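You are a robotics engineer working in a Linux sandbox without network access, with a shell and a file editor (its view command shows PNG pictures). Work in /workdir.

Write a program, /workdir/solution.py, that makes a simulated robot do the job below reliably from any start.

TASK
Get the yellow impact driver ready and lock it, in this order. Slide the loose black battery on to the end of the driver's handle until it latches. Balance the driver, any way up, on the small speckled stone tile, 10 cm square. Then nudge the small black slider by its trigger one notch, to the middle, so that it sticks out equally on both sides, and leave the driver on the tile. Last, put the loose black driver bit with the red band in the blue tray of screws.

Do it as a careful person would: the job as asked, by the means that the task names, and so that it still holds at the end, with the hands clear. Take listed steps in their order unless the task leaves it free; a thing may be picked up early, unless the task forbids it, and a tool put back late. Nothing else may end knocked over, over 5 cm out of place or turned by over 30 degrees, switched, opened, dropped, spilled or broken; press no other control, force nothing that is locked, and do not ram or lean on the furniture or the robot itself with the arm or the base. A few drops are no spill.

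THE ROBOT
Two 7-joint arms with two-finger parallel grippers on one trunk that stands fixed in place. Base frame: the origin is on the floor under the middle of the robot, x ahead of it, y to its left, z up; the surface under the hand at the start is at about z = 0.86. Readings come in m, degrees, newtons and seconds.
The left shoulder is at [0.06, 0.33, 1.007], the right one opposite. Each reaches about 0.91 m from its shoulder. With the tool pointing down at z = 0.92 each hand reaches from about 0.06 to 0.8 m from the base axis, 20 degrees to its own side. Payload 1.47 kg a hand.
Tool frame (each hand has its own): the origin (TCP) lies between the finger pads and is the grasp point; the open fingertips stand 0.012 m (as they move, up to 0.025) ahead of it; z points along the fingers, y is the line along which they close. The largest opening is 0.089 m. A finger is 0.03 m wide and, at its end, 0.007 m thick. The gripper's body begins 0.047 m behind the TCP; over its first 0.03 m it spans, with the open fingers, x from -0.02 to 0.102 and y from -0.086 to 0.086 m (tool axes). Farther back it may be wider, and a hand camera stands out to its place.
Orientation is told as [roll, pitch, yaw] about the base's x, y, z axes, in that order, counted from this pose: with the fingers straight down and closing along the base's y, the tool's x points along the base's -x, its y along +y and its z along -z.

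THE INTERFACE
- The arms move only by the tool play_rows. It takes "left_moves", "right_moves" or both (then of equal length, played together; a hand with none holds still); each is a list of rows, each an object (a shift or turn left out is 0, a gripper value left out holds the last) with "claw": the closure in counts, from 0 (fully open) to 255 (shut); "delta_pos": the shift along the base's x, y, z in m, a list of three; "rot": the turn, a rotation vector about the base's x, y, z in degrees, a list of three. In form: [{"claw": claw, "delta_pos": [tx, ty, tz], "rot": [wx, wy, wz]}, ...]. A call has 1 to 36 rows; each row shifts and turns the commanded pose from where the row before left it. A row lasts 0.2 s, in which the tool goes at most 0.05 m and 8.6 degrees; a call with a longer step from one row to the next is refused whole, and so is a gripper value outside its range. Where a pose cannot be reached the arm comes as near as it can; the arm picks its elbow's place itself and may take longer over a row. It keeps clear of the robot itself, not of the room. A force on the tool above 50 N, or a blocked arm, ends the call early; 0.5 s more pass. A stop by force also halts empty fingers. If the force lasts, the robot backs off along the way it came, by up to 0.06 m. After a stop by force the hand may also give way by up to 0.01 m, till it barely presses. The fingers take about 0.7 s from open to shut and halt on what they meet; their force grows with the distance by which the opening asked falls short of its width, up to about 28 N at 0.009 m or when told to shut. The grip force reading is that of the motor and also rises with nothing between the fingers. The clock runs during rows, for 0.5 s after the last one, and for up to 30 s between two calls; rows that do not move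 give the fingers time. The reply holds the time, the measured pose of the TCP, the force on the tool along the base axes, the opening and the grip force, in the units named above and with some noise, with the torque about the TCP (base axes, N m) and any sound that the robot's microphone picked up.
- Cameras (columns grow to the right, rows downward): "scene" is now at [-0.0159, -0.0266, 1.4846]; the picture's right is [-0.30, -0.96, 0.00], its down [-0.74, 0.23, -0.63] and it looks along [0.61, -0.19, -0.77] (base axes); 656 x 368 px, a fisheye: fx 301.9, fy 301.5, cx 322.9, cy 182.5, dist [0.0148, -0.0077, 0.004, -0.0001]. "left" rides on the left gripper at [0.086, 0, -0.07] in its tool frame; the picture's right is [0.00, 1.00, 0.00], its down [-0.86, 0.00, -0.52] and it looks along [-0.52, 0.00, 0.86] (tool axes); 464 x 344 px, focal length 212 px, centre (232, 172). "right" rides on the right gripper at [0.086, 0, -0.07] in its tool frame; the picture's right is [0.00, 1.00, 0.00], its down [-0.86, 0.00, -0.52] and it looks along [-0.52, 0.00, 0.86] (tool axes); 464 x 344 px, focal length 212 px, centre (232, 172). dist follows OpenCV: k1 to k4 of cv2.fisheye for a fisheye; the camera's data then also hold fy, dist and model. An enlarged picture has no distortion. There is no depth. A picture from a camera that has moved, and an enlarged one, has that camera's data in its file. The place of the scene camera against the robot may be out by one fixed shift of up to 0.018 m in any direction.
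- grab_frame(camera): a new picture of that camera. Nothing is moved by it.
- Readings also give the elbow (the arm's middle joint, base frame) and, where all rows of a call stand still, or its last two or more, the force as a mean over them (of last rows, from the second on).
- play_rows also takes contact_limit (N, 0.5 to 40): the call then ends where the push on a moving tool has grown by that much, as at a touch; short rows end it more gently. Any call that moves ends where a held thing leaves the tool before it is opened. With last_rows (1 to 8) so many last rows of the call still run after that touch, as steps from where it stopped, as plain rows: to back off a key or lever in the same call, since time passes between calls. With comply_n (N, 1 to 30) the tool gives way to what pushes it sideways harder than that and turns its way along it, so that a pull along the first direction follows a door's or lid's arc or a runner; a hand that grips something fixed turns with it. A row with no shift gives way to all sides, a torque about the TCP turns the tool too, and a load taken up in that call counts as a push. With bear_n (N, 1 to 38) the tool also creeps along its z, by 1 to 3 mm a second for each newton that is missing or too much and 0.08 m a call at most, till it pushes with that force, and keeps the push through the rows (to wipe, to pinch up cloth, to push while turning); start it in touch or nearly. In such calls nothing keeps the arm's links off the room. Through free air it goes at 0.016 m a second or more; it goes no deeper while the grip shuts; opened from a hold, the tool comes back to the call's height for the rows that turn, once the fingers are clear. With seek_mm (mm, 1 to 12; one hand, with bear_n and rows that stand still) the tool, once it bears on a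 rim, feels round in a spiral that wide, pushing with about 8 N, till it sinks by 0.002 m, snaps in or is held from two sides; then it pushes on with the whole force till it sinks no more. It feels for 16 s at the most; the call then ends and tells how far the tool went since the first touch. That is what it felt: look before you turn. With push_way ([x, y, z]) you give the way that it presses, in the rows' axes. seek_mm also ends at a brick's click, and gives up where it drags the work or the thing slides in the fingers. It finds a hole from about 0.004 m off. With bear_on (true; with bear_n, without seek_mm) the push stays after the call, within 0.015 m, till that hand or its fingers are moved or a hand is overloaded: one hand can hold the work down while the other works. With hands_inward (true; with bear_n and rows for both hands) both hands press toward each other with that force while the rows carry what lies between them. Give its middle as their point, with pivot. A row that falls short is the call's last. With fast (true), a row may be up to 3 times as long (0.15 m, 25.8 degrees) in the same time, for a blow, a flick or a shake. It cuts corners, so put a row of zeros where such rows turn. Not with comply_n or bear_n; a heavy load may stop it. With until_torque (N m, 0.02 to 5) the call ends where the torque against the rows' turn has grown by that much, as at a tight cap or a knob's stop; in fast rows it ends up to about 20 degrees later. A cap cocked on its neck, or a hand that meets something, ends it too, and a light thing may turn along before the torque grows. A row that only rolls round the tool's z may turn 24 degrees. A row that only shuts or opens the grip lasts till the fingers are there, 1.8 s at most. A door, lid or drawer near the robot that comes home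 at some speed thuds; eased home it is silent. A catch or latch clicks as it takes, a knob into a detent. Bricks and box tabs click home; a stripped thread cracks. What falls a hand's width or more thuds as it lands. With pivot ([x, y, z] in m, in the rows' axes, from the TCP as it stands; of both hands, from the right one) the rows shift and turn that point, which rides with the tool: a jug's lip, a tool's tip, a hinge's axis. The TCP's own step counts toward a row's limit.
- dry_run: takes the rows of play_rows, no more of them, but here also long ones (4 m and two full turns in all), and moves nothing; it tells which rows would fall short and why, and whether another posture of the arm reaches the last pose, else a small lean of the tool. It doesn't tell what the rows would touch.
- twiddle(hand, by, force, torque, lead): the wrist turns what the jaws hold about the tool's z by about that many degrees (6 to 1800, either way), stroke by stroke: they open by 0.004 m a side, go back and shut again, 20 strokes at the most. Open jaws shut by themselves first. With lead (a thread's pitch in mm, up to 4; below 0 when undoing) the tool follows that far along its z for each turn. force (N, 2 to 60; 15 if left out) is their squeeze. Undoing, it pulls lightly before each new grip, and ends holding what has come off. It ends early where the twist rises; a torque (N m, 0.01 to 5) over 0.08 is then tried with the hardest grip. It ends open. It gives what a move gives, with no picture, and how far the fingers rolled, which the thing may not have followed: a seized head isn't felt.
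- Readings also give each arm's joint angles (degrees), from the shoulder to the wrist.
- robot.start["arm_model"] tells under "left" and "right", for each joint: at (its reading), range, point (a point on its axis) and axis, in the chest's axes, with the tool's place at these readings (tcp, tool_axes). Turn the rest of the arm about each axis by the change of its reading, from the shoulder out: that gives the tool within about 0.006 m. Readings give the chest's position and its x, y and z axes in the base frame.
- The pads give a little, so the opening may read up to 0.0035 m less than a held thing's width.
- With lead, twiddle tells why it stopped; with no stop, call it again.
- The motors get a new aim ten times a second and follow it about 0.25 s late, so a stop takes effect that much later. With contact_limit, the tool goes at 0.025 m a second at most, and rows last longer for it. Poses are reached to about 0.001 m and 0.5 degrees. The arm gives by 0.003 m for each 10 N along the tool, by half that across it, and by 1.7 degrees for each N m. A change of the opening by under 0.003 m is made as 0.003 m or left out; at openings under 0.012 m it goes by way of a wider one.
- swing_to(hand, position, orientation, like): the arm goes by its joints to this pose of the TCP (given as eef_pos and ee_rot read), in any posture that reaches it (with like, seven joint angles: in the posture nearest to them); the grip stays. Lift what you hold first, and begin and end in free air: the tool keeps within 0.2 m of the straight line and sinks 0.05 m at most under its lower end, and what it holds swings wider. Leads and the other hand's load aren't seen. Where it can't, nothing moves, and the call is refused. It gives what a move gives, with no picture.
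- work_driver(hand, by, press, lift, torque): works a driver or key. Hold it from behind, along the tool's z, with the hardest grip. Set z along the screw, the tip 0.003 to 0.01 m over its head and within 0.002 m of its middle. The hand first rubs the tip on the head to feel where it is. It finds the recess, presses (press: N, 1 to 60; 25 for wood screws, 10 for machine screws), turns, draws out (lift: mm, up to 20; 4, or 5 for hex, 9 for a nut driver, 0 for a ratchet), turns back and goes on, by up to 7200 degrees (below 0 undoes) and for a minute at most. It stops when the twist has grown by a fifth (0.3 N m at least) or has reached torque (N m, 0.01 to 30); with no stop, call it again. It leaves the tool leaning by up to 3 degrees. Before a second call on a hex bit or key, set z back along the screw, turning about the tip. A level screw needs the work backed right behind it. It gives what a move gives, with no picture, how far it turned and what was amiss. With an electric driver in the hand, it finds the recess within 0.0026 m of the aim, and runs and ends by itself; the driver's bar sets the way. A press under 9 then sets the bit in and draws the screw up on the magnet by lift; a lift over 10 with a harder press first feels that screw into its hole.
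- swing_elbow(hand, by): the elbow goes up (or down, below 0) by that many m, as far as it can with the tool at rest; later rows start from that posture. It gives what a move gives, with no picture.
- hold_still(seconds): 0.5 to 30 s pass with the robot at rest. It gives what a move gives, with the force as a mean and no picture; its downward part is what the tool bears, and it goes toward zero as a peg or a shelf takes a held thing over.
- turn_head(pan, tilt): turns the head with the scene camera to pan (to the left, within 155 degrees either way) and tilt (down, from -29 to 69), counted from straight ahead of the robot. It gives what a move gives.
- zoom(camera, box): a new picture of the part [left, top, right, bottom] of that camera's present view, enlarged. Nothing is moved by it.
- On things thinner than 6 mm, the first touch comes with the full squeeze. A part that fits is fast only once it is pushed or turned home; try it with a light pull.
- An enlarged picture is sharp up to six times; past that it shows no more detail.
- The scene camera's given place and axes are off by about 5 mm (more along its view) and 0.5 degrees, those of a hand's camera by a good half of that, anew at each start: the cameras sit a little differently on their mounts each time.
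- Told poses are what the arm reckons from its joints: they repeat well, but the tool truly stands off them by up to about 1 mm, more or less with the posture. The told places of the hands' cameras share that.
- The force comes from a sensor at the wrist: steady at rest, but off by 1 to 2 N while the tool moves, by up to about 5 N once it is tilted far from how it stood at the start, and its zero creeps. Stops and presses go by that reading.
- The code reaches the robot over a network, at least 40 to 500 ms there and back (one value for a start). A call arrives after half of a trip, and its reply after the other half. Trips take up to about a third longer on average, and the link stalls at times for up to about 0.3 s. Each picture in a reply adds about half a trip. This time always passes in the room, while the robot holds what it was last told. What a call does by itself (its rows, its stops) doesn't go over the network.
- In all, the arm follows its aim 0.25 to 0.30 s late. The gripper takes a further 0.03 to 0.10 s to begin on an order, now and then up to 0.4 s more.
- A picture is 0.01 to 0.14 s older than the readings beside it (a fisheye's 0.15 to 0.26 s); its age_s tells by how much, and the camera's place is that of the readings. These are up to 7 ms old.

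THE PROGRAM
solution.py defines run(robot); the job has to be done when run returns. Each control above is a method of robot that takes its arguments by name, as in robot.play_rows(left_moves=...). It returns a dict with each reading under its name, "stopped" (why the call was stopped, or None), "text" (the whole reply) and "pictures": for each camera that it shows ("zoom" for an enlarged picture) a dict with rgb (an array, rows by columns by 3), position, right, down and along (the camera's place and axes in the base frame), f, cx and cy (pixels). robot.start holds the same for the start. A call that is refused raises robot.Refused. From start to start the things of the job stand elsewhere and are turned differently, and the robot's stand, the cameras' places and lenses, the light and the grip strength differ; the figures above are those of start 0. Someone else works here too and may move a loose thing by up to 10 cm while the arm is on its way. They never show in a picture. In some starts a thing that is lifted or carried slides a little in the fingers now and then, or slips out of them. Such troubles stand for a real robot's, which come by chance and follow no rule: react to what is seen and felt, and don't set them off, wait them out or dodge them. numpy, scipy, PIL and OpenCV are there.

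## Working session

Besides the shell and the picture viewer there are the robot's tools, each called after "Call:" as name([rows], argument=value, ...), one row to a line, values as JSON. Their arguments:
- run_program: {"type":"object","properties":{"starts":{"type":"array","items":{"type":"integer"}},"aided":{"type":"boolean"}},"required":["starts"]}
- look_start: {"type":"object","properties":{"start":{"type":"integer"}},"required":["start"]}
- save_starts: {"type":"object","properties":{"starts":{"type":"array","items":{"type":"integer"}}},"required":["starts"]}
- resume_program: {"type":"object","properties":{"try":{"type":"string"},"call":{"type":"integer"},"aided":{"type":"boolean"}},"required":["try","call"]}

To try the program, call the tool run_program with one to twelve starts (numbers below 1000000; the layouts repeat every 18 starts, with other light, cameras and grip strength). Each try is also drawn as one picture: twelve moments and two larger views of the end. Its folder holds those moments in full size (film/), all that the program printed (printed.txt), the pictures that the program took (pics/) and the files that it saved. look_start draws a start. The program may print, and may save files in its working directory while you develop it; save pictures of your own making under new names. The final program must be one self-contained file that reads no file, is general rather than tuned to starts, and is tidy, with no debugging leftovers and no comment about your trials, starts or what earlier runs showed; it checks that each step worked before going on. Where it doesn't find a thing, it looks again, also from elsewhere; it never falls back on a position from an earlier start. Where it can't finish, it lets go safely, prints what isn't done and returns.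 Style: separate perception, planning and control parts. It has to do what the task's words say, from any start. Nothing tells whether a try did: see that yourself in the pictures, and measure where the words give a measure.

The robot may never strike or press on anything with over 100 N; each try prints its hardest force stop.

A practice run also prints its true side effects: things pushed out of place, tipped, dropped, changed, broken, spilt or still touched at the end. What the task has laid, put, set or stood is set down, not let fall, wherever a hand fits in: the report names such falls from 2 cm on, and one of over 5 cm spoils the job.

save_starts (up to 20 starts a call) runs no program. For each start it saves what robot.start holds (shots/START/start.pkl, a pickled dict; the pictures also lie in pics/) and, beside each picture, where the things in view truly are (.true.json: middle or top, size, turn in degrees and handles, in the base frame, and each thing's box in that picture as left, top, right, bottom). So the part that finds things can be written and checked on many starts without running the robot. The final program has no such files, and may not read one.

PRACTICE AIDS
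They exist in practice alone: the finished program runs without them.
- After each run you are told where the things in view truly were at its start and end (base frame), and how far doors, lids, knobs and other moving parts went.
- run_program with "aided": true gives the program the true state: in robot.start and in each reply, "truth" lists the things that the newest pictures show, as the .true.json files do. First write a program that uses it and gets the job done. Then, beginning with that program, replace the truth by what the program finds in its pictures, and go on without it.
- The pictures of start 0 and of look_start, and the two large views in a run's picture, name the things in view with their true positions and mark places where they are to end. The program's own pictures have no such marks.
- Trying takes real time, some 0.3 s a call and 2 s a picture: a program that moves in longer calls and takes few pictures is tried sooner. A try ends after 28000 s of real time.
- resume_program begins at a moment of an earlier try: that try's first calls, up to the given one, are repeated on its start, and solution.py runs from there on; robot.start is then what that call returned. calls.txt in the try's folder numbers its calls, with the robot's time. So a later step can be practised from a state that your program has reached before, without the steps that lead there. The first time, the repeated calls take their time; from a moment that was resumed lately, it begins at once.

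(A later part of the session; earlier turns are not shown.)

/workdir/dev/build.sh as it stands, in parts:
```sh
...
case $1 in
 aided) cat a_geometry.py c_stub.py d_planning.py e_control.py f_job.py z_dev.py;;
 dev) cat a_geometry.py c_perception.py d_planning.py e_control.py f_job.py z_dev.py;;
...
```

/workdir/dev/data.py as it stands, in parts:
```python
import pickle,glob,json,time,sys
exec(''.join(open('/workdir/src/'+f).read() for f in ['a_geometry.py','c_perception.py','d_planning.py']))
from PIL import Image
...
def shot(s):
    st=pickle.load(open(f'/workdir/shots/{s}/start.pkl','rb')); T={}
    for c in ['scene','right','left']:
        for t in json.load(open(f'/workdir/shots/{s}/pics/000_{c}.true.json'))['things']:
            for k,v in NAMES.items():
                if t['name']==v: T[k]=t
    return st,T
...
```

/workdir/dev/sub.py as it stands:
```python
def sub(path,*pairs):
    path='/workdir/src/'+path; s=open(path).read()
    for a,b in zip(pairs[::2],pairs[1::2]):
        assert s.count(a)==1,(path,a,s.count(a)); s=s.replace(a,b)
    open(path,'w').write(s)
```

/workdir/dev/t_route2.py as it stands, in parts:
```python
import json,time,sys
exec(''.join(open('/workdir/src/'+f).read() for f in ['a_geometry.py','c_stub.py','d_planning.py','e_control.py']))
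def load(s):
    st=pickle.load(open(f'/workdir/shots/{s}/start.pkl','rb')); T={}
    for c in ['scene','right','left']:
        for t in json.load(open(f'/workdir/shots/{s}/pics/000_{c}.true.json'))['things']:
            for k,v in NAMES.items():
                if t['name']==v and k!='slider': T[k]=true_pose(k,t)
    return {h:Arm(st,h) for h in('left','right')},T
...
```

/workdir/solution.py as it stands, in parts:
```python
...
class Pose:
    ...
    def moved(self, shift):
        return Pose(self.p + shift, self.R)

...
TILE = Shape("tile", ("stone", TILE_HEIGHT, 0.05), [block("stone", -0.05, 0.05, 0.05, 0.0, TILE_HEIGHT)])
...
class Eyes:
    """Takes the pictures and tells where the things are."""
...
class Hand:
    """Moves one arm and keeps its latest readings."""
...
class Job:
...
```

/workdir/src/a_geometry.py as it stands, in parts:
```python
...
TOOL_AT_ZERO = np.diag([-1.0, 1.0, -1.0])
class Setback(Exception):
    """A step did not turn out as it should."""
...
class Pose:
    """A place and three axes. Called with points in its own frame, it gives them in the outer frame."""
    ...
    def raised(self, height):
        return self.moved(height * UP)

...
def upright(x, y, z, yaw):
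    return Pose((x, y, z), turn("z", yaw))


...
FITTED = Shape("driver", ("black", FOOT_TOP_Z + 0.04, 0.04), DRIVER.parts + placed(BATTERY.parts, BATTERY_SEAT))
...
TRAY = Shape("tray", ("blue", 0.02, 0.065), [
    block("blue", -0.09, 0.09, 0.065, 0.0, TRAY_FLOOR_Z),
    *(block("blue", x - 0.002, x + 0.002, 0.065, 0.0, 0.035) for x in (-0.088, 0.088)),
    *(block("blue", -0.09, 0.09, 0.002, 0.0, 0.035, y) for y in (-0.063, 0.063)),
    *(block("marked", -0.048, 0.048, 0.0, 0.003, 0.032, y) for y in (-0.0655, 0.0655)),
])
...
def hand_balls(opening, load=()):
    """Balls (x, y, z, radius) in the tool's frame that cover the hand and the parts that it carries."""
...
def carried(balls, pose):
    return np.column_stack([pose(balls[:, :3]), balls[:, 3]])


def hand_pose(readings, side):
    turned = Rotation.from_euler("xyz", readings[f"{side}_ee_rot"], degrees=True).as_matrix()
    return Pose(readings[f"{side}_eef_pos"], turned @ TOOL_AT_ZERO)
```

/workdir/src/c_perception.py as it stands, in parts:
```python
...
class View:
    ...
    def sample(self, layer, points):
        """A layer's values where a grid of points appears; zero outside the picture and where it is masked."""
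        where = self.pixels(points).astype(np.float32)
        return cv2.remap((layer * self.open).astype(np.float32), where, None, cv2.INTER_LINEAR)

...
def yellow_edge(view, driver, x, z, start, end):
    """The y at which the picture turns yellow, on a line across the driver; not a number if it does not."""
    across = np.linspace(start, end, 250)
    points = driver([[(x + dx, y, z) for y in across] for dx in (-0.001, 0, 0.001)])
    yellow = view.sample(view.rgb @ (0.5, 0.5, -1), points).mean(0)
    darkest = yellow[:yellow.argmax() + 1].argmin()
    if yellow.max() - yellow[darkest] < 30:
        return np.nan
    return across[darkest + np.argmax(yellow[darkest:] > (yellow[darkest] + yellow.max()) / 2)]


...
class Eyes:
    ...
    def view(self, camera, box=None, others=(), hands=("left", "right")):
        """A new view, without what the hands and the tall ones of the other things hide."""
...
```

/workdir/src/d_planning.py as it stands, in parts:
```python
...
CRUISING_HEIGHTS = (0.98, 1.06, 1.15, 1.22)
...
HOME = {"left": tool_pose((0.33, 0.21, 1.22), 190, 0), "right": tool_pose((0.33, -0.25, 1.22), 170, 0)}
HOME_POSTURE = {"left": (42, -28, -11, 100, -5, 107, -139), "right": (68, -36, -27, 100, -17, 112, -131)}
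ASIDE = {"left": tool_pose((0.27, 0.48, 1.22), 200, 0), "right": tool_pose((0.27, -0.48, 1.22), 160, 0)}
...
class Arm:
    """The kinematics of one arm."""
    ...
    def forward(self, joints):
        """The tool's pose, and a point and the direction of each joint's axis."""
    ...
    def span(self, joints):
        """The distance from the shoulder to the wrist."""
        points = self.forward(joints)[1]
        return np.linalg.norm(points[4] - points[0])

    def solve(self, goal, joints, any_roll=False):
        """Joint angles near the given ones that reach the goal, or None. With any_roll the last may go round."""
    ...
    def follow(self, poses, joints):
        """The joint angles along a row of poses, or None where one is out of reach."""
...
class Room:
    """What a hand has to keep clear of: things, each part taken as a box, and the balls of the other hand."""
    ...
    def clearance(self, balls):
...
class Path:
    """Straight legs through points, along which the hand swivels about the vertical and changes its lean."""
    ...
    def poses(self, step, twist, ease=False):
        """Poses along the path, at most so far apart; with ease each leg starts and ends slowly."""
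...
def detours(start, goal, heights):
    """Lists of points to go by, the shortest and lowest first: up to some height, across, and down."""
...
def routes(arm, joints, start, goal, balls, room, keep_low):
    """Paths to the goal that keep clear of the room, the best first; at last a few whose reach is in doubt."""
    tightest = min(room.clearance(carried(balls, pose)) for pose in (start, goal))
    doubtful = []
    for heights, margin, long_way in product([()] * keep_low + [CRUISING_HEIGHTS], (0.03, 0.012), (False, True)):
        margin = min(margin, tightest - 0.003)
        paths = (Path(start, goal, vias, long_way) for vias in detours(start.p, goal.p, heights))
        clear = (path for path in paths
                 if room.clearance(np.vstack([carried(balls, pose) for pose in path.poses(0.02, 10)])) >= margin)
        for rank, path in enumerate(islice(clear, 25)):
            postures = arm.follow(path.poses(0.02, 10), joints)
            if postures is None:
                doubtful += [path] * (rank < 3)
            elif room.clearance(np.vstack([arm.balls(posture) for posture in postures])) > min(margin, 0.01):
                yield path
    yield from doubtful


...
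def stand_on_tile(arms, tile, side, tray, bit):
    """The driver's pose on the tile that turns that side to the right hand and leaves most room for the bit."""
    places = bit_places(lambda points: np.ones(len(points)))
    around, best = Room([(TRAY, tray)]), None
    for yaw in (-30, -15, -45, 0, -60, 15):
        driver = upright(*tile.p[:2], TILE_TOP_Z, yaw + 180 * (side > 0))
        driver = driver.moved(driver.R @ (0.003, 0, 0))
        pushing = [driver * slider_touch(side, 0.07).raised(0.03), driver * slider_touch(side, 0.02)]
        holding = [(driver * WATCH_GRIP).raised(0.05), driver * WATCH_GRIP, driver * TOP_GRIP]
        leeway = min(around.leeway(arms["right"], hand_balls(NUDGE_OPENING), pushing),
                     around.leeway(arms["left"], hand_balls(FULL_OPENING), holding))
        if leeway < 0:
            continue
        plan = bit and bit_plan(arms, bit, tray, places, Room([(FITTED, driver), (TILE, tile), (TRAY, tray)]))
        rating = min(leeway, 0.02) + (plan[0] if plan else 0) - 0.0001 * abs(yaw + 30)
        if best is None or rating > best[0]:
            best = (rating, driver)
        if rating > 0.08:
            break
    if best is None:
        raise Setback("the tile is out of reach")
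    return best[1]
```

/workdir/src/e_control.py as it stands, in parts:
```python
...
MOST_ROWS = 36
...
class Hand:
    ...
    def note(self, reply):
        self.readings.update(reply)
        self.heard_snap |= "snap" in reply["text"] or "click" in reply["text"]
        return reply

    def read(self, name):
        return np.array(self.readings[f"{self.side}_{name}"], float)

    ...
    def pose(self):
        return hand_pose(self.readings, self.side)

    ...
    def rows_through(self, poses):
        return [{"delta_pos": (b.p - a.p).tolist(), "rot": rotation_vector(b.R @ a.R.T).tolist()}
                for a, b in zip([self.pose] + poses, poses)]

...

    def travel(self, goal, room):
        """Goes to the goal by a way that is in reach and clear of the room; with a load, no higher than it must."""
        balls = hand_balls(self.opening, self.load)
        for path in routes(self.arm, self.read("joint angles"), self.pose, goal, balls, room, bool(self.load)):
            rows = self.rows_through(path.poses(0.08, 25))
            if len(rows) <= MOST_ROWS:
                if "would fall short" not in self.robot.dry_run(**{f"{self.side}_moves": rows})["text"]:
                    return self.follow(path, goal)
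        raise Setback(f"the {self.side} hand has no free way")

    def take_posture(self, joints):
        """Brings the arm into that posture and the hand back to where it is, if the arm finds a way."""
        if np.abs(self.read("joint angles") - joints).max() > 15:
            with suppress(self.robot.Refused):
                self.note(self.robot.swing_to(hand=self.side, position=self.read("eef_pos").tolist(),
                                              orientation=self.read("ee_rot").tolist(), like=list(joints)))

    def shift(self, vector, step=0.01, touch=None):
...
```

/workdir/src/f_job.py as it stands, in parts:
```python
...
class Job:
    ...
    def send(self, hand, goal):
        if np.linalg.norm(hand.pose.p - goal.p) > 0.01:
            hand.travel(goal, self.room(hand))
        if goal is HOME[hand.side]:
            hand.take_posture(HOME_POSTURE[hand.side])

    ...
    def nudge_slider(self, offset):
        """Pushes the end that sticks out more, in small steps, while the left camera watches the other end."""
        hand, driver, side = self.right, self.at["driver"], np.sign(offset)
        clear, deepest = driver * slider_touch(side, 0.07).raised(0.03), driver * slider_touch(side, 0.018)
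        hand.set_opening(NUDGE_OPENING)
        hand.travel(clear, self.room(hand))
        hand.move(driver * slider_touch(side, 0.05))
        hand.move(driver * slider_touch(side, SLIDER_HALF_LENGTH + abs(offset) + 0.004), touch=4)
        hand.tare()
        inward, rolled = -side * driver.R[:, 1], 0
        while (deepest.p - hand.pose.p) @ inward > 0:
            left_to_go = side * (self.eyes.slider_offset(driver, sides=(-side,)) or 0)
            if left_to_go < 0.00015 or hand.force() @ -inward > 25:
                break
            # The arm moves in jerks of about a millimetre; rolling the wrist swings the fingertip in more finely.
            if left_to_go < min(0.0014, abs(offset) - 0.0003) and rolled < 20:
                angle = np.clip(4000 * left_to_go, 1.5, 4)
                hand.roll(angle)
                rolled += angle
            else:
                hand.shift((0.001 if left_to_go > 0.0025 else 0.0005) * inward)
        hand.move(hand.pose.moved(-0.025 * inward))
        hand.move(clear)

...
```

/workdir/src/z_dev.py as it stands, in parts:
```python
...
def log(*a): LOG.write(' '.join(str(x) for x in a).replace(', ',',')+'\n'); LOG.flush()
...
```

```bash
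cd /workdir && for r in runs/02[5-9]_* runs/03*; do awk -v r=${r##*start} '/== nudge_slider/{on=1; printf "\n%s: ", r} /== survey/{on=0} on&&/slider_offset/{printf "%.1f ", $4*1000}' $r/log.txt; done | grep -v "^$" | grep -v "^48"; grep -n -i "detent\|click" runs/030_start5*/log.txt | head; grep -h "heard" runs/030_start5*/log.txt | cut -c1-150 | head
```

```text
25: -4.3 -4.1 -3.3 -2.5 -2.3 -1.2 -0.4 -0.4 -0.3 -0.1 -0.2 
26: -4.1 -4.2 -4.0 -3.3 -2.4 -1.6 -1.2 0.2 0.1 
40: -4.3 -4.3 -3.6 -3.2 -1.6 -1.1 -0.7 -0.5 -0.4 -0.4 0.3 0.5 
46: -4.3 -4.3 -4.3 -3.5 -2.6 -1.6 -1.5 -1.1 0.3 0.4 
47: -4.2 -4.3 -3.9 -2.8 -1.8 -1.5 -1.1 -0.3 -0.3 0.0 0.0 
50: -4.1 -4.0 -4.0 -4.1 -3.9 -3.2 -1.8 -1.2 -0.7 -0.6 -0.0 0.1 
27: -4.0 -4.1 -4.1 -4.1 -3.4 -3.0 -1.6 -1.5 -1.3 0.4 0.2 
30: -4.5 -4.5 -4.5 -4.4 -3.3 -2.2 -2.0 -1.3 -0.1 -0.2 
31: -4.8 -4.7 -4.8 -4.6 -3.4 -1.4 -1.4 -0.6 -0.5 -0.0 -0.1 
33: -4.3 -4.4 -4.1 -2.8 -1.9 -1.9 -0.9 -0.5 -0.1 -0.1 
34: -4.5 -4.4 -3.5 -2.4 -2.4 -1.9 -1.6 -0.4 -0.1 -0.2 
35: -4.4 -4.5 -4.5 -4.3 -4.3 -3.7 -2.4 -1.8 -1.6 -0.6 -0.0 0.2 
36: -4.2 -4.3 -4.3 -4.2 -4.0 -3.9 -2.4 -2.1 -1.6 -1.4 -0.6 -0.6 0.2 0.2 
37: -4.2 -3.9 -3.6 -2.2 -2.1 -1.0 -0.5 -0.2 -0.0 0.0 
38: -4.5 -4.5 -4.4 -4.2 -3.6 -2.4 -1.7 -1.1 0.2 -0.1 
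39: -4.7 -4.6 -4.7 -3.7 -2.1 -2.1 -1.4 -0.6 -0.4 0.0 0.0 
41: -4.2 -4.3 -4.0 -2.7 -2.1 -2.0 -0.9 -0.7 -0.0 -0.2 
42: -4.1 -4.1 -4.1 -3.3 -2.3 -2.3 -2.0 -1.8 -0.6 -0.2 -0.3 -0.2 -0.0 0.1 
43: -4.2 -4.4 -3.9 -3.6 -2.0 -2.0 -0.9 -0.2 -0.3 -0.0 -0.0 
44: -4.2 -4.2 -4.0 -2.6 -1.4 -0.7 -0.3 -0.4 -0.4 -0.4 -0.0 0.2 
45: -4.8 -4.7 -4.4 -3.8 -2.4 -2.0 -0.8 -0.7 -0.2 -0.2 -0.4 1.2 0.6 
49: -4.4 -4.4 -4.3 -3.9 -2.5 -1.6 -0.6 -0.4 -0.1 -0.2 
51: -4.2 -4.2 -4.2 -3.9 -3.1 -1.8 -1.5 -0.9 -0.2 0.0 -0.1 
52: -4.6 -4.5 -4.3 -3.1 -2.1 -2.0 -1.4 -1.2 0.9 0.7 
53: -4.3 -4.2 -4.1 -2.6 -2.0 -1.7 -1.1 -0.0 -0.1 
54: -4.4 -4.4 -4.1 -2.8 -1.6 -1.6 -1.3 0.3 0.1 
56: -4.4 -4.4 -4.4 -4.1 -3.1 -1.8 -1.7 -1.0 0.4 0.3 
60: -4.4 -4.4 -4.4 -4.4 -4.1 -2.8 -1.6 -1.6 -1.2 0.0 0.0 
64: -4.4 -4.4 -4.4 -4.2 -2.9 -1.7 -1.5 -1.1 -0.5 -0.4 -0.4 -0.3 0.2 0.2 
65: -4.3 -4.2 -4.3 -4.0 -3.6 -2.3 -2.3 -1.9 -1.6 -0.6 -0.3 -0.2 -0.1 -0.2 
68: -4.3 -4.3 -4.2 -4.2 -3.6 -1.8 -1.5 -0.5 -0.3 -0.2 -0.1 -0.2 
71: -4.2 -4.2 -4.2 -4.2 -4.2 -3.4 -2.5 -2.1 -2.1 -1.1 -0.2 -0.1 -0.3 
 130.9 l f p[0.4709,-0.1502,1.0648] F[0.88,0.59,3.68] M[-0.38,-0.02,-0.17] w0.0740 ['heard: snap'] 
 106.5 l f p[0.4187,-0.1495,1.0651] F[0.88,-1.32,3.56] M[-0.36,-0.15,-0.07] w0.0741 ['heard: snap'] 
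 118.9 l f p[0.4188,-0.0999,1.0653] F[2.01,-1.19,3.95] M[-0.3,-0.17,0.02] w0.0741 ['heard: snap'] 
 110.2 l f p[0.4679,-0.1503,1.0657] F[0.74,-0.45,3.4] M[-0.33,-0.16,-0.03] w0.0741 ['heard: snap'] 
 111.2 l f p[0.4156,-0.0512,1.0656] F[-1.25,0.67,4.06] M[-0.07,-0.12,0.15] w0.0740 ['heard: snap'] 
```

```bash
cd /workdir && cat >> /dev/null <<'E'
E
python - <<'E'
exec(open('/workdir/dev/sub.py').read())
sub('c_perception.py','''    yellow = view.sample(view.rgb @ (0.5, 0.5, -1), points).mean(0)
    darkest = yellow[:yellow.argmax() + 1].argmin()
    if yellow.max() - yellow[darkest] < 30:
        return np.nan
    return across[darkest + np.argmax(yellow[darkest:] > (yellow[darkest] + yellow.max()) / 2)]''',
'''    # Ratios of the channels tell yellow from the table's wood in glare and in shade.
    yellow = view.sample(np.log(view.rgb + 40) @ (-0.4, 1.4, -1), points).mean(0)
    plainest = yellow[:yellow.argmax() + 1].argmin()
    if yellow.max() - yellow[plainest] < 0.1:
        return np.nan
    return across[plainest + np.argmax(yellow[plainest:] > (yellow[plainest] + yellow.max()) / 2)]''')
E
tail -30 runs/030_start71/log.txt | cut -c1-170; wc -l runs/030_start71/calls.txt; tail -n 40 runs/030_start71/calls.txt | cut -c1-200; cat dev/t_b.py | head -30
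```

```text
 237.9 r p p[0.2989,0.0159,0.972] F[-0.2,-0.1,-0.3] M[0.02,-0.04,0.02] w0.0115  
  see#29 slider_offset -> -0.0003 
 239.3 l p p[0.3768,0.0783,1.0868] F[-0.6,-0.2,0.5] M[0.01,-0.11,-0.02] w0.0809  
 240.4 l p p[0.3768,0.0783,1.0868] F[-0.6,-0.4,0.2] M[0.04,-0.09,-0.03] w0.0888  
 241.6 l p p[0.3902,0.065,1.1377] F[-0.7,-0.2,-0.1] M[0.04,-0.09,-0.03] w0.0888  
== survey
 245.7 l p p[0.3293,0.2107,1.22] F[-0.5,-0.4,0.1] M[0.05,-0.08,0.01] w0.0888  
!! the right hand has no free way
run centre_slider survey send_both send travel
== let_go
== survey
!! the right hand has no free way
run run survey send_both send travel
== let_go
== survey
!! the right hand has no free way
run run survey send_both send travel
== let_go
== survey
!! the right hand has no free way
run run survey send_both send travel
== let_go
== survey
!! the right hand has no free way
run run survey send_both send travel
== let_go
== survey
!! the right hand has no free way
run run survey send_both send travel
== let_go
274 runs/030_start71/calls.txt
235 258.3 s dry_run
236 258.4 s dry_run
237 258.6 s dry_run
238 258.7 s dry_run
239 261.5 s dry_run
240 261.6 s dry_run
241 261.8 s dry_run
242 261.9 s dry_run
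243 262.0 s dry_run
244 262.1 s dry_run
245 262.3 s dry_run
246 262.4 s dry_run
247 262.5 s dry_run
248 262.7 s dry_run
249 262.8 s dry_run
250 262.9 s dry_run
251 265.6 s dry_run
252 265.8 s dry_run
253 265.9 s dry_run
254 266.0 s dry_run
255 266.2 s dry_run
256 266.3 s dry_run
257 266.4 s dry_run
258 266.5 s dry_run
259 266.7 s dry_run
260 266.8 s dry_run
261 266.9 s dry_run
262 267.1 s dry_run
263 270.0 s dry_run
264 270.1 s dry_run
265 270.3 s dry_run
266 270.4 s dry_run
267 270.5 s dry_run
268 270.6 s dry_run
269 270.8 s dry_run
270 270.9 s dry_run
271 271.0 s dry_run
272 271.1 s dry_run
273 271.3 s dry_run
274 271.4 s dry_run
exec(open('/workdir/dev/data.py').read())
st,T=shot(17); arms={s:Arm(st,s) for s in('left','right')}
tile=upright(0.36,0.094,0.86,-12); drv=upright(0.364,0.094,0.88,-30); tray=upright(0.57,0.05,0.86,-90); bit=upright(0.315,0.269,0.86,47)
room=Room([(FITTED,drv),(TILE,tile),(TRAY,tray)]); places=bit_places(lambda p:(p[:,1]>0.005)*1.0)
for (cost,grip),side in list(product(bit_grips(),('left','right')))[:16]:
    lw=room.leeway(arms[side],hand_balls(BIT_OPENING),[(bit*grip).raised(h) for h in(HOVER,0.04,0)])
    f=bit_place(arms[side],grip,tray,places,room); j=arms[side].posture(bit*grip)
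    print(side,round(cost,4),round(lw,3),f and round(f[0],2), None if j is None else (j.round(0),arms[side].forward(j)[1][3].round(2),round(arms[side].span(j),3)))
d=pickle.load(open('runs/027_start35/p032_look_right.pkl','rb')); print({k:v for k,v in d['readings'].items() if 'right' in k}); print(arms['right'].limits, arms['right'].span(np.array(d['readings']['right_joint angles'])))
```

```bash
cd /workdir && cat > dev/t_w.py <<'E'
exec(open('/workdir/dev/data.py').read())
st,T=shot(17); arms={s:Arm(st,s) for s in('left','right')}
for run,pat,side in (('030_start71','p029*','right'),):
    d=pickle.load(open(glob.glob(f'/workdir/runs/{run}/{pat}')[0],'rb')); r=d['readings']; arm=arms[side]
    j=np.array(r[side+'_joint angles']); P=hand_pose(r,side); print(j,arm.limits.T,P.p,arm.forward(j)[0].p,arm.forward(j)[1].round(3),arm.span(j))
    for vias in detours(P.p,HOME[side].p,CRUISING_HEIGHTS)[:4]:
      for lw in (False,True):
        path=Path(P,HOME[side],vias,lw); jj=j; ps=path.poses(0.02,10)
        for i,p in enumerate(ps):
            k=arm.solve(p,jj)
            if k is None: break
            jj=k
        print(np.round(vias,2).tolist(),lw,round(path.swivel),i,len(ps),jj.round(0))
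E
python dev/t_w.py; grep -n "see#\|==\|!!" runs/030_start52/log.txt | sed -n '/stow_bit/,$p' | head -30
```

```text
[ 17.4 -29.   24.1 153.9 -98.7 -12.2 -76.5] [[-171. -112. -171.    1. -171.  -91. -171.]
 [ 171.  114.  171.  177.  171.  174.  171.]] [0.2989 0.0159 0.972 ] [0.29875239 0.01584528 0.97222133] [[ 0.06  -0.33   1.007]
 [ 0.06  -0.33   1.007]
 [-0.076 -0.373  1.263]
 [-0.042 -0.34   1.287]
 [ 0.226 -0.162  1.145]
 [ 0.226 -0.162  1.145]
 [ 0.218 -0.065  1.069]] 0.273349625960388
[] False -55 14 19 [ -59.  -36.   50.  100. -149.  -91.  -13.]
[] True 305 10 31 [  19.   15.    8.   95. -152.  -87. -122.]
[[0.3, 0.02, 1.06]] False -55 16 21 [ -56.  -35.   50.   97. -150.  -91.  -11.]
[[0.3, 0.02, 1.06]] True 305 14 36 [   4.   12.   26.   90. -151.  -88. -107.]
[[0.3, 0.02, 1.15]] False -55 17 23 [ -51.  -36.   48.   94. -148.  -89.  -12.]
[[0.3, 0.02, 1.15]] True 305 16 40 [  -5.    4.   33.   89. -144.  -86.  -89.]
[[0.3, 0.02, 1.06], [0.27, 0.0, 1.06]] False -55 17 23 [ -52.  -38.   47.  100. -149.  -89.  -11.]
[[0.3, 0.02, 1.06], [0.27, 0.0, 1.06]] True 305 15 37 [   6.   10.   27.   95. -151.  -87. -110.]
146:== stow_bit
147:== inspect_bit
150:== approach left bit
152:  see#28 look left bit   -> [0.3147,0.0814,0.86]/96.1 [0.83]
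154:  see#29 look left bit   -> [0.3149,0.0821,0.86]/96.3 [0.82]
155:== pick_bit right
156:!! the left hand has no free way
158:== let_go
160:== survey
163:  see#32 find driver -> [0.4012,0.1295,0.88]/-29.5 [0.75]
164:  see#32 find tray -> [0.5873,-0.0159,0.86]/-92.8 [0.6]
165:  see#32 find bit -> [0.3161,0.0829,0.86]/95.2 [0.58]
166:== stow_bit
167:== inspect_bit
170:== approach left bit
174:  see#33 look left bit   -> [0.3157,0.0816,0.86]/95.6 [0.85]
176:  see#34 look left bit   -> [0.3155,0.0823,0.86]/95.6 [0.88]
178:== pick_bit right
181:== approach right bit
184:  see#35 look right bit   -> [0.3142,0.0784,0.86]/95.6 [0.85]
186:  see#36 look right bit   -> [0.3139,0.079,0.86]/95.5 [0.87]
192:== lay_bit right 
195:  see#37 look right tray  -> [0.58,-0.0161,0.86]/-91.5 [0.76]
203:  see#38 look right bit -> [0.5965,-0.0486,0.864]/-92.3 [0.88]
204:== survey
209:  see#41 find driver -> [0.4006,0.1297,0.88]/-29.8 [0.72]
210:  see#41 find tray -> [0.5868,-0.0163,0.86]/90.4 [0.58]
211:  see#42 find bit -> [0.6013,-0.0422,0.86]/-90.6 [0.07]
```

```bash
cd /workdir && python - <<'E'
exec(open('/workdir/dev/sub.py').read())
sub('e_control.py','''    def travel(self, goal, room):
        """Goes to the goal by a way that is in reach and clear of the room; with a load, no higher than it must."""
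        balls = hand_balls(self.opening, self.load)
        for path in routes(self.arm, self.read("joint angles"), self.pose, goal, balls, room, bool(self.load)):
            rows = self.rows_through(path.poses(0.08, 25))
            if len(rows) <= MOST_ROWS:
                if "would fall short" not in self.robot.dry_run(**{f"{self.side}_moves": rows})["text"]:
                    return self.follow(path, goal)
        raise Setback(f"the {self.side} hand has no free way")

    def take_posture(self, joints):
        """Brings the arm into that posture and the hand back to where it is, if the arm finds a way."""
        if np.abs(self.read("joint angles") - joints).max() > 15:
            with suppress(self.robot.Refused):
                self.note(self.robot.swing_to(hand=self.side, position=self.read("eef_pos").tolist(),
                                              orientation=self.read("ee_rot").tolist(), like=list(joints)))
''','''    def try_travel(self, goal, room):
        """Goes to the goal if some way is in reach and clear of the room; with a load, no higher than it must."""
        balls = hand_balls(self.opening, self.load)
        for path in routes(self.arm, self.read("joint angles"), self.pose, goal, balls, room, bool(self.load)):
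            rows = self.rows_through(path.poses(0.08, 25))
            if len(rows) <= MOST_ROWS:
                if "would fall short" not in self.robot.dry_run(**{f"{self.side}_moves": rows})["text"]:
                    self.follow(path, goal)
                    return True
        return False

    def travel(self, goal, room):
        """Goes to the goal. An empty hand that finds no way rises over all things and sets out afresh from home."""
        if self.try_travel(goal, room):
            return
        if not self.load:
            toward_home = np.linspace(HOME[self.side].p, self.pose.p, 3)
            aloft = (Pose((x, y, z), self.pose.R) for z in (1.28, 1.22) for x, y, _ in toward_home)
            if any(self.try_travel(pose, room) for pose in aloft):
                self.swing_home()
                if self.try_travel(goal, room):
                    return
        raise Setback(f"the {self.side} hand has no free way")

    def swing_home(self):
        """Brings the arm, by its joints, into its usual posture, if the robot finds a way for that."""
        home, joints = HOME[self.side], HOME_POSTURE[self.side]
        if np.abs(self.read("joint angles") - joints).max() > 15:
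            angles = Rotation.from_matrix(home.R @ TOOL_AT_ZERO).as_euler("xyz", degrees=True)
            with suppress(self.robot.Refused):
                self.note(self.robot.swing_to(hand=self.side, position=home.p.tolist(), orientation=angles.tolist(),
                                              like=list(joints)))
''')
sub('f_job.py','hand.take_posture(HOME_POSTURE[hand.side])','hand.swing_home()',
 'if left_to_go < 0.00015 or','if left_to_go < 0.00025 or')
sub('d_planning.py','''    for heights, margin, long_way in product([()] * keep_low + [CRUISING_HEIGHTS], (0.03, 0.012), (False, True)):
''','''    choices = list(product([()] * keep_low + [CRUISING_HEIGHTS], (0.03, 0.012))) + [(CRUISING_HEIGHTS, 0.004)]
    for (heights, margin), long_way in product(choices, (False, True)):
''')
E
cat > dev/t_w2.py <<'E'
exec(open('/workdir/dev/data.py').read())
st,T=shot(16); arms={s:Arm(st,s) for s in('left','right')}
d=pickle.load(open(glob.glob(f'/workdir/runs/030_start52/p029*')[0],'rb')); r=d['readings']; side='left'; arm=arms[side]
j=np.array(r[side+'_joint angles']); P=hand_pose(r,side)
room=Room([(FITTED,upright(0.4012,0.1295,0.88,-29.5)),(TRAY,upright(0.5873,-0.0159,0.86,-92.8))],carried(hand_balls(0.0115),hand_pose(r,'right')))
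balls=hand_balls(r['left_width']); print(j,[round(room.clearance(carried(balls,P.raised(h))),4) for h in np.arange(0,0.3,0.02)])
t=time.time()
for k,p in enumerate(islice(routes(arm,j,P,ASIDE['left'],balls,room,False),4)): print(p.points.round(2).tolist(),p.swivel,time.time()-t)
E
python dev/t_w2.py;  sed -n 146,160p runs/030_start52/log.txt | cut -c1-150; grep -c dry_run runs/030_start52/calls.txt
```

```text
[ 36.2 -10.2  12.4 132.2  -6.6  70.2 -32.6] [np.float64(0.0178), np.float64(0.013), np.float64(0.0109), np.float64(0.0109), np.float64(0.0137), np.float64(0.011), np.float64(0.0114), np.float64(0.0179), np.float64(0.0185), np.float64(0.0188), np.float64(0.0231), np.float64(0.037), np.float64(0.0544), np.float64(0.0731), np.float64(0.0921)]
[[0.31, 0.08, 0.93], [0.31, 0.08, 0.98], [0.27, 0.14, 0.98], [0.27, 0.48, 1.22]] -76.25142675369409 11.291836738586426
[[0.31, 0.08, 0.93], [0.31, 0.08, 1.15], [0.27, 0.48, 1.22]] -76.25142675369409 11.339057922363281
[[0.31, 0.08, 0.93], [0.31, 0.08, 0.98], [0.2, 0.21, 0.98], [0.27, 0.48, 1.22]] -76.25142675369409 11.376459121704102
[[0.31, 0.08, 0.93], [0.31, 0.08, 0.98], [0.2, 0.14, 0.98], [0.27, 0.48, 1.22]] -76.25142675369409 11.412589311599731
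== stow_bit
== inspect_bit
 279.7 r p p[0.2703,-0.4799,1.2194] F[0.3,0.6,0.2] M[-0.11,0.05,0.01] w0.0117  
 281.0 l p p[0.3305,0.2097,1.2201] F[0.0,0.1,-0.3] M[0.0,-0.01,-0.01] w0.0238  
== approach left bit
 285.1 l p p[0.3159,0.0833,0.9626] F[0.2,-0.1,-0.4] M[0.03,0.04,0.01] w0.0238  
  see#28 look left bit   -> [0.3147,0.0814,0.86]/96.1 [0.83]
 286.4 l p p[0.3143,0.0828,0.9327] F[-0.2,0.0,-0.4] M[0.01,-0.02,0.0] w0.0238  
  see#29 look left bit   -> [0.3149,0.0821,0.86]/96.3 [0.82]
== pick_bit right
!! the left hand has no free way
stow_bit pick_bit reach_for_bit send travel
== let_go
 307.3 l p p[0.3159,0.0676,1.0] F[-0.2,0.2,-0.2] M[-0.02,-0.04,-0.01] w0.0238  
== survey
21
```

```bash
cd /workdir && bash dev/build.sh dev && python -c "import solution" && cat dev/build.sh dev/tl.sh
```

```text
1678 solution.py
#!/bin/bash
cd /workdir/src
case $1 in
 aided) cat a_geometry.py c_stub.py d_planning.py e_control.py f_job.py z_dev.py;;
 dev) cat a_geometry.py c_perception.py d_planning.py e_control.py f_job.py z_dev.py;;
 final) cat a_geometry.py c_perception.py d_planning.py e_control.py f_job.py;;
esac > /workdir/solution.py
cd /workdir; python -c "import ast;ast.parse(open('solution.py').read())"; wc -l solution.py
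#!/bin/bash
# brief log
grep -E "^(==|!!|  see|run )|heard|limit|blocked|left the" /workdir/runs/$1/log.txt | cut -c1-${2:-150}
```

Call:
run_program(starts=[48,71])

```text
start 48: the program ran to its end; ended at 328 s after 252 calls; force stops 0; side effects: none; picture: runs/031_start48/film.png
truly, at the start (base frame, m): yellow impact driver middle [0.44, -0.15, 0.948], turned 180.0 degrees; black countertop sample middle [0.377, 0.139, 0.87], turned -156.0 degrees; yellow impact driver direction slider middle [0.469, -0.146, 0.918], slid to 0.004 (shut -0.004, open 0.004); driver bit middle [0.329, 0.011, 0.864], turned -106.0 degrees; screw tray middle [0.62, 0.0, 0.877], turned -90.0 degrees; yellow impact driver trigger middle [0.448, -0.15, 0.938], slid to -0.0 (shut 0.0, open 0.008); yellow impact driver battery middle [0.365, -0.08, 0.883], turned 180.0 degrees; cabinet screw middle [0.591, 0.048, 0.868], turned -88.0 degrees; cabinet screw middle [0.612, 0.047, 0.868], turned -94.0 degrees; cabinet screw middle [0.592, -0.021, 0.868], turned -85.0 degrees; tack cloth middle [0.368, 0.346, 0.863], its own corners [[0.44, 0.435, 0.864], [0.284, 0.418, 0.863], [0.298, 0.262, 0.863], [0.454, 0.279, 0.864]], 100% lying open; cabinet screw middle [0.632, 0.047, 0.868], turned -96.0 degrees; cabinet screw middle [0.61, -0.021, 0.868], turned -88.0 degrees; caulking gun trigger middle [0.425, -0.354, 0.878], turned to -0.0 degrees (shut 0.0, open 20.0); microfiber cloth middle [0.601, 0.28, 0.866], its own corners [[0.651, 0.381, 0.863], [0.648, 0.38, 0.869], [0.645, 0.181, 0.869], [0.649, 0.181, 0.863]], 52% lying open; caulking gun middle [0.413, -0.413, 0.881], turned 10.0 degrees
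truly, at the end (base frame, m): yellow impact driver middle [0.407, 0.129, 0.968], turned -29.0 degrees; black countertop sample middle [0.377, 0.139, 0.87], turned -156.0 degrees; yellow impact driver direction slider middle [0.382, 0.144, 0.938], slid to -0.0005 (shut -0.004, open 0.004); driver bit middle [0.641, -0.027, 0.867], turned -90.0 degrees; screw tray middle [0.62, 0.0, 0.877], turned -90.0 degrees; yellow impact driver battery middle [0.381, 0.144, 1.079], turned -29.0 degrees; yellow impact driver trigger middle [0.4, 0.133, 0.958], slid to -0.0 (shut 0.0, open 0.008); caulking gun trigger middle [0.425, -0.354, 0.878], turned to -0.0 degrees (shut 0.0, open 20.0); tack cloth middle [0.368, 0.346, 0.863], its own corners [[0.44, 0.435, 0.864], [0.284, 0.418, 0.863], [0.298, 0.262, 0.863], [0.454, 0.279, 0.864]], 100% lying open; caulking gun middle [0.413, -0.413, 0.881], turned 10.0 degrees
truly, parts that move: yellow impact driver direction slider slides from -4 (shut) to 4 (open) mm: 4 at the start, -0.5 to 4 on the way, -0.5 at the end; yellow impact driver trigger slides from 0 (shut) to 8 (open) mm: -0 at the start, -0 to -0 on the way, -0 at the end; caulking gun trigger turns from 0 (shut) to 20 (open) degrees: -0 at the start, -0 to -0 on the way, -0 at the end; yellow impact driver battery gauge button slides from 0 (shut) to 3 (open) mm: -0 at the start, -0 to -0 on the way, -0 at the end; yellow impact driver battery release catch slides from 0 (shut) to 3 (open) mm: -0 at the start, -0 to -0 on the way, -0 at the end
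   slide_battery (0, 17) None
The battery is latched.
The driver stands on the tile.
The slider is 0.3 mm from the middle.
The bit lies in the tray.
The job is done.

start 71: the program ran to its end; ended at 309 s after 246 calls; force stops 0; side effects: none; picture: runs/031_start71/film.png
truly, at the start (base frame, m): yellow impact driver middle [0.39, -0.1, 0.948], turned 180.0 degrees; black countertop sample middle [0.36, 0.094, 0.87], turned -12.0 degrees; yellow impact driver direction slider middle [0.419, -0.096, 0.918], slid to 0.004 (shut -0.004, open 0.004); driver bit middle [0.315, 0.269, 0.864], turned -133.0 degrees; screw tray middle [0.57, 0.05, 0.877], turned -90.0 degrees; yellow impact driver trigger middle [0.398, -0.1, 0.938], slid to -0.0 (shut 0.0, open 0.008); yellow impact driver battery middle [0.315, -0.03, 0.883], turned 180.0 degrees; yellow impact driver battery gauge button middle [0.256, -0.012, 0.892], slid to -0.0 (shut 0.0, open 0.003); caulking gun trigger middle [0.375, -0.304, 0.878], turned to -0.0 degrees (shut 0.0, open 20.0); cabinet screw middle [0.541, 0.099, 0.868], turned -88.0 degrees; cabinet screw middle [0.562, 0.097, 0.868], turned -94.0 degrees; cabinet screw middle [0.542, 0.029, 0.868], turned -85.0 degrees; cabinet screw middle [0.56, 0.029, 0.868], turned -88.0 degrees; cabinet screw middle [0.582, 0.097, 0.868], turned -96.0 degrees; caulking gun middle [0.363, -0.363, 0.881], turned 10.0 degrees; microfiber cloth middle [0.551, 0.33, 0.866], its own corners [[0.601, 0.431, 0.863], [0.598, 0.43, 0.869], [0.595, 0.231, 0.869], [0.599, 0.231, 0.863]], 52% lying open
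truly, at the end (base frame, m): yellow impact driver middle [0.383, 0.072, 0.968], turned -44.0 degrees; black countertop sample middle [0.36, 0.094, 0.87], turned -12.0 degrees; yellow impact driver direction slider middle [0.362, 0.093, 0.938], slid to -0.0 (shut -0.004, open 0.004); driver bit middle [0.59, 0.05, 0.867], turned 90.0 degrees; screw tray middle [0.57, 0.05, 0.877], turned -90.0 degrees; yellow impact driver battery middle [0.361, 0.093, 1.079], turned -45.0 degrees; yellow impact driver trigger middle [0.378, 0.078, 0.958], slid to -0.0 (shut 0.0, open 0.008); caulking gun trigger middle [0.375, -0.304, 0.878], turned to -0.0 degrees (shut 0.0, open 20.0); caulking gun middle [0.363, -0.363, 0.881], turned 10.0 degrees; tack cloth middle [0.318, 0.396, 0.863], its own corners [[0.39, 0.486, 0.864], [0.234, 0.469, 0.863], [0.248, 0.312, 0.863], [0.404, 0.329, 0.864]], 100% lying open; cabinet screw middle [0.541, 0.098, 0.868], turned -88.0 degrees; microfiber cloth middle [0.551, 0.33, 0.866], its own corners [[0.601, 0.431, 0.863], [0.598, 0.43, 0.869], [0.595, 0.231, 0.869], [0.599, 0.231, 0.863]], 52% lying open; cabinet screw middle [0.562, 0.097, 0.868], turned -94.0 degrees; cabinet screw middle [0.582, 0.097, 0.868], turned -96.0 degrees
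truly, parts that move: yellow impact driver direction slider slides from -4 (shut) to 4 (open) mm: 4 at the start, 0 to 4 on the way, -0 at the end; yellow impact driver trigger slides from 0 (shut) to 8 (open) mm: -0 at the start, -0 to -0 on the way, -0 at the end; yellow impact driver battery gauge button slides from 0 (shut) to 3 (open) mm: -0 at the start, -0 to -0 on the way, -0 at the end; caulking gun trigger turns from 0 (shut) to 20 (open) degrees: -0 at the start, -0 to -0 on the way, -0 at the end; yellow impact driver battery release catch slides from 0 (shut) to 3 (open) mm: -0 at the start, -0 to -0 on the way, -0 at the end
   slide_battery (0, 17) None
The battery is latched.
The driver stands on the tile.
The slider is 0.1 mm from the middle.
The bit lies in the tray.
The job is done.
```

```bash
cd /workdir && awk '/== nudge_slider/{on=1} on' runs/031_start71/log.txt | grep -v slider_offset | tail -n +14 | head -24 | cut -c1-140; grep -n swing runs/031_start71/calls.txt; grep -c dry_run runs/031_start71/calls.txt
```

```text
 222.7 r p p[0.3274,0.0479,0.9421] F[-0.7,-0.3,-0.2] M[-0.01,-0.04,0.0] w0.0123  
 225.1 r p p[0.3271,0.048,0.9421] F[-0.3,-0.7,-0.1] M[0.04,0.0,0.06] w0.0123  
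 227.5 r p p[0.3272,0.0477,0.9421] F[-0.7,-0.2,-0.3] M[0.0,-0.04,0.0] w0.0123  
 230.0 r p p[0.3278,0.0479,0.9424] F[-0.6,-0.9,-0.3] M[0.02,-0.05,0.0] w0.0120  
 231.3 r p p[0.3103,0.0304,0.9417] F[-0.7,0.2,0.1] M[-0.03,-0.06,-0.04] w0.0123  
 232.6 r p p[0.2968,0.0161,0.9725] F[-0.6,0.1,-0.1] M[0.0,-0.06,-0.03] w0.0123  
 234.1 l p p[0.3745,0.0785,1.0855] F[-0.3,-0.1,0.1] M[0.01,-0.04,-0.01] w0.0809  
 235.2 l p p[0.3745,0.0785,1.0856] F[-0.4,-0.3,0.2] M[0.04,-0.06,-0.01] w0.0888  
 236.3 l p p[0.3878,0.0651,1.1374] F[-0.6,-0.2,0.1] M[0.03,-0.09,-0.03] w0.0888  
== survey
 241.2 l p p[0.3308,0.2107,1.2201] F[-0.4,-0.2,0.0] M[0.02,-0.07,0.01] w0.0888  
 244.4 r p p[0.3281,-0.2499,1.2194] F[-0.1,-0.2,0.2] M[0.01,-0.02,0.01] w0.0123  
  see#33 find driver -> [0.3624,0.0938,0.88]/-44.8 [0.67]
  see#33 find tray -> [0.5723,0.0476,0.86]/87.8 [0.6]
  see#34 find bit -> [0.3155,0.2692,0.86]/-133.2 [-1.0]
== stow_bit
== pick_bit left
 255.0 r p p[0.2701,-0.4798,1.2196] F[-0.4,-0.4,0.2] M[0.04,-0.03,0.01] w0.0123  
 256.5 l p p[0.3308,0.2114,1.2201] F[-0.4,-0.2,0.6] M[0.02,-0.06,0.01] w0.0244  
== approach left bit
 259.1 l p p[0.3113,0.2652,0.9645] F[-0.5,-0.1,0.6] M[-0.02,-0.03,0.0] w0.0244  
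  see#35 look left bit   -> [0.3158,0.2692,0.86]/-133.5 [0.51]
 260.3 l p p[0.3118,0.2651,0.9329] F[-0.5,-0.2,0.4] M[-0.02,-0.05,-0.01] w0.0244  
  see#36 look left bit   -> [0.316,0.2696,0.86]/-133.1 [0.4]
5:5 4.6 s swing_to
15
```

View /workdir/runs/031_start71/film.png

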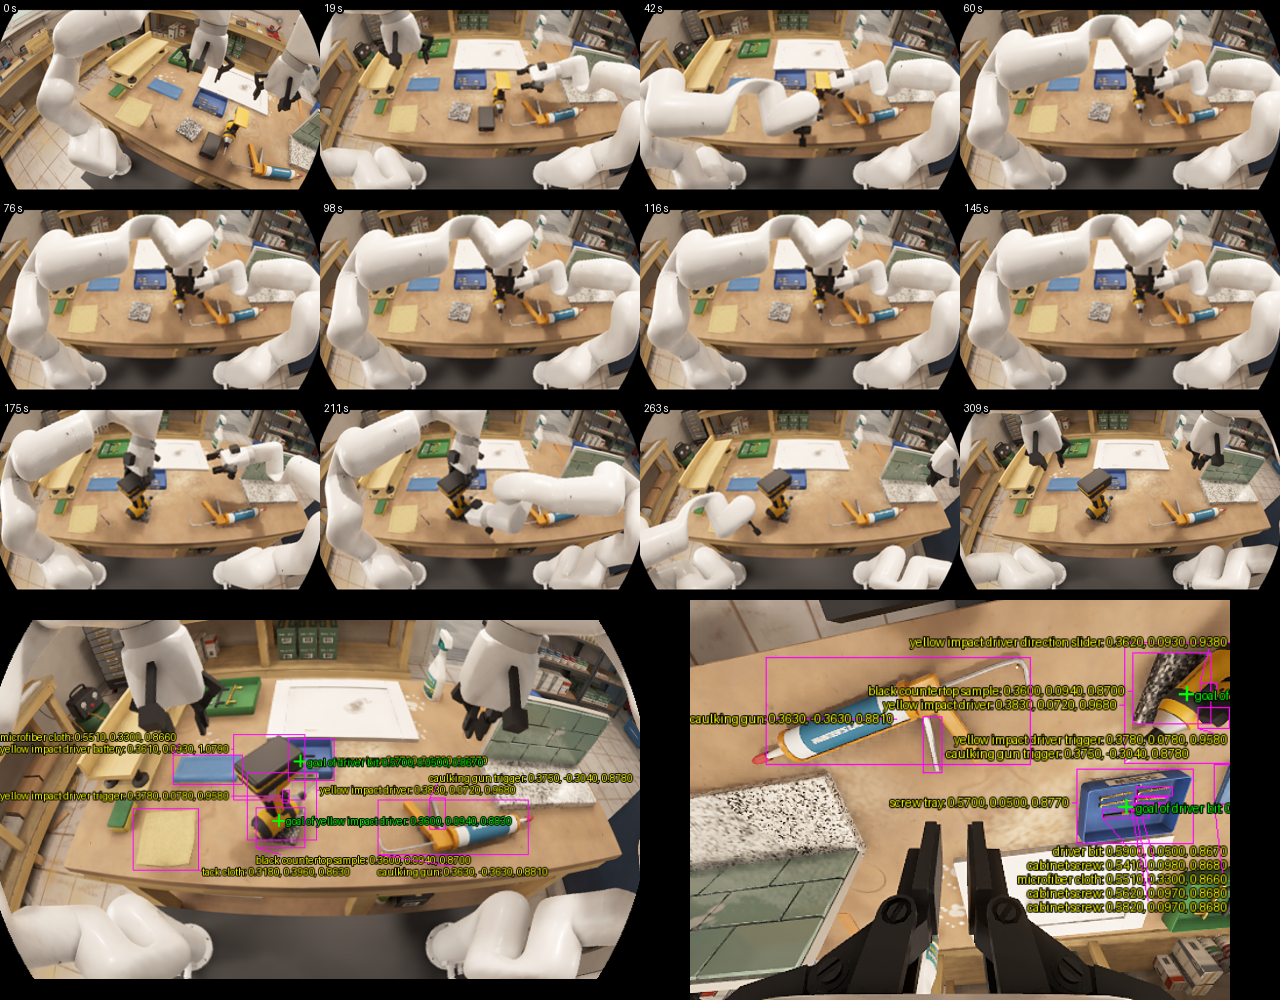

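```bash
cd /workdir && grep -n -B3 -A3 " 245\.[0-9] s" runs/030_start71/calls.txt | head -20; cat > dev/exp_flip.py <<'E'

def run(robot):
    r=robot.hold_still(seconds=0.5); readings=dict(robot.start); readings.update(r)
    print([k for k in robot.start])
    left,right=Hand(robot,'left',readings),Hand(robot,'right',readings)
    print(right.read('joint angles'),right.pose.p)
    room=Room([(FITTED,upright(0.364,0.094,0.88,-45)),(TILE,upright(0.36,0.094,0.86,-12)),(TRAY,upright(0.57,0.05,0.86,90))],carried(hand_balls(left.opening),left.pose))
    right.travel(HOME['right'],room); print(right.read('joint angles'),right.pose.p)
E
bash dev/build.sh dev; cat dev/exp_flip.py >> solution.py
```

```text
199-199 240.4 s play_rows
200-200 241.6 s play_rows
201-201 241.8 s dry_run
202:202 245.7 s play_rows
203-203 248.6 s dry_run
204-204 248.8 s dry_run
205-205 248.9 s dry_run
1678 solution.py
```

Call:
resume_program(try="030_start71", call=202)

```text
start 71: the program ran to its end; ended at 262 s after 24 calls; force stops 0; side effects: none; picture: runs/032_start71/film.png
truly, at the start (base frame, m): yellow impact driver middle [0.39, -0.1, 0.948], turned 180.0 degrees; black countertop sample middle [0.36, 0.094, 0.87], turned -12.0 degrees; yellow impact driver direction slider middle [0.419, -0.096, 0.918], slid to 0.004 (shut -0.004, open 0.004); driver bit middle [0.315, 0.269, 0.864], turned -133.0 degrees; screw tray middle [0.57, 0.05, 0.877], turned -90.0 degrees; yellow impact driver trigger middle [0.398, -0.1, 0.938], slid to -0.0 (shut 0.0, open 0.008); yellow impact driver battery middle [0.315, -0.03, 0.883], turned 180.0 degrees; yellow impact driver battery gauge button middle [0.256, -0.012, 0.892], slid to -0.0 (shut 0.0, open 0.003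); caulking gun trigger middle [0.375, -0.304, 0.878], turned to -0.0 degrees (shut 0.0, open 20.0); cabinet screw middle [0.541, 0.099, 0.868], turned -88.0 degrees; cabinet screw middle [0.562, 0.097, 0.868], turned -94.0 degrees; cabinet screw middle [0.542, 0.029, 0.868], turned -85.0 degrees; cabinet screw middle [0.56, 0.029, 0.868], turned -88.0 degrees; cabinet screw middle [0.582, 0.097, 0.868], turned -96.0 degrees; caulking gun middle [0.363, -0.363, 0.881], turned 10.0 degrees; microfiber cloth middle [0.551, 0.33, 0.866], its own corners [[0.601, 0.431, 0.863], [0.598, 0.43, 0.869], [0.595, 0.231, 0.869], [0.599, 0.231, 0.863]], 52% lying open
truly, at the end (base frame, m): yellow impact driver middle [0.385, 0.073, 0.968], turned -45.0 degrees; black countertop sample middle [0.36, 0.094, 0.87], turned -12.0 degrees; yellow impact driver direction slider middle [0.364, 0.093, 0.938], slid to 0.0003 (shut -0.004, open 0.004); driver bit middle [0.315, 0.269, 0.864], turned -133.0 degrees; screw tray middle [0.57, 0.05, 0.877], turned -90.0 degrees; yellow impact driver battery middle [0.364, 0.094, 1.079], turned -45.0 degrees; yellow impact driver trigger middle [0.38, 0.078, 0.958], slid to -0.0 (shut 0.0, open 0.008); caulking gun trigger middle [0.375, -0.304, 0.878], turned to -0.0 degrees (shut 0.0, open 20.0); caulking gun middle [0.363, -0.363, 0.881], turned 10.0 degrees; tack cloth middle [0.318, 0.396, 0.863], its own corners [[0.39, 0.486, 0.864], [0.234, 0.469, 0.863], [0.248, 0.312, 0.863], [0.404, 0.329, 0.864]], 100% lying open; cabinet screw middle [0.541, 0.099, 0.868], turned -88.0 degrees; microfiber cloth middle [0.551, 0.33, 0.866], its own corners [[0.601, 0.431, 0.863], [0.598, 0.43, 0.869], [0.595, 0.231, 0.869], [0.599, 0.231, 0.863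]], 52% lying open; cabinet screw middle [0.562, 0.097, 0.868], turned -94.0 degrees; cabinet screw middle [0.582, 0.097, 0.868], turned -96.0 degrees
truly, parts that move: yellow impact driver direction slider slides from -4 (shut) to 4 (open) mm: 4 at the start, 0.3 to 4 on the way, 0.3 at the end; yellow impact driver trigger slides from 0 (shut) to 8 (open) mm: -0 at the start, -0 to -0 on the way, -0 at the end; yellow impact driver battery gauge button slides from 0 (shut) to 3 (open) mm: -0 at the start, -0 to -0 on the way, -0 at the end; caulking gun trigger turns from 0 (shut) to 20 (open) degrees: -0 at the start, -0 to -0 on the way, -0 at the end
['stopped', 'text', 'time_s', 'left_eef_pos', 'left_ee_rot', 'left_contact_force', 'left_moment', 'left_width', 'left_grasp_force', 'left_joint angles', 'left_elbow', 'right_eef_pos', 'right_ee_rot', 'right_contact_force', 'right_moment', 'right_width', 'right_grasp_force', 'right_joint angles', 'right_elbow', "left joints allow a turn about the tool's z of", 'chest position', 'chest axes', 'head pan, tilt', 'pictures', 'arm_model']
[ 16.5 -29.1  24.8 153.7 -99.1 -12.6 -75.9] [0.2989 0.016  0.9722]
[  66.5  -35.6  -26.6  100.4  -16.2  111.6 -131.7] [ 0.33   -0.2502  1.2199]
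```

```bash
cd /workdir && python - <<'E'
exec(open('/workdir/dev/sub.py').read())
sub('d_planning.py','driver = driver.moved(driver.R @ (0.003, 0, 0))','driver = driver.moved(driver.R @ (-0.008, 0, 0))')
E
cat > dev/exp_over.py <<'E'

_so=Eyes.slider_offset; _ns=Job.nudge_slider; OVER=[1,0]
def so(self,driver,sides=(-1,1)):
    r=_so(self,driver,sides)
    return r-0.0019 if OVER[1] and r is not None else r
def ns(self,offset):
    OVER[1]=OVER[0]; OVER[0]=0
    try: _ns(self,offset)
    finally: OVER[1]=0
Eyes.slider_offset=so; Job.nudge_slider=ns
E
bash dev/build.sh dev; cat dev/exp_over.py >> solution.py
```

```text
1678 solution.py
```

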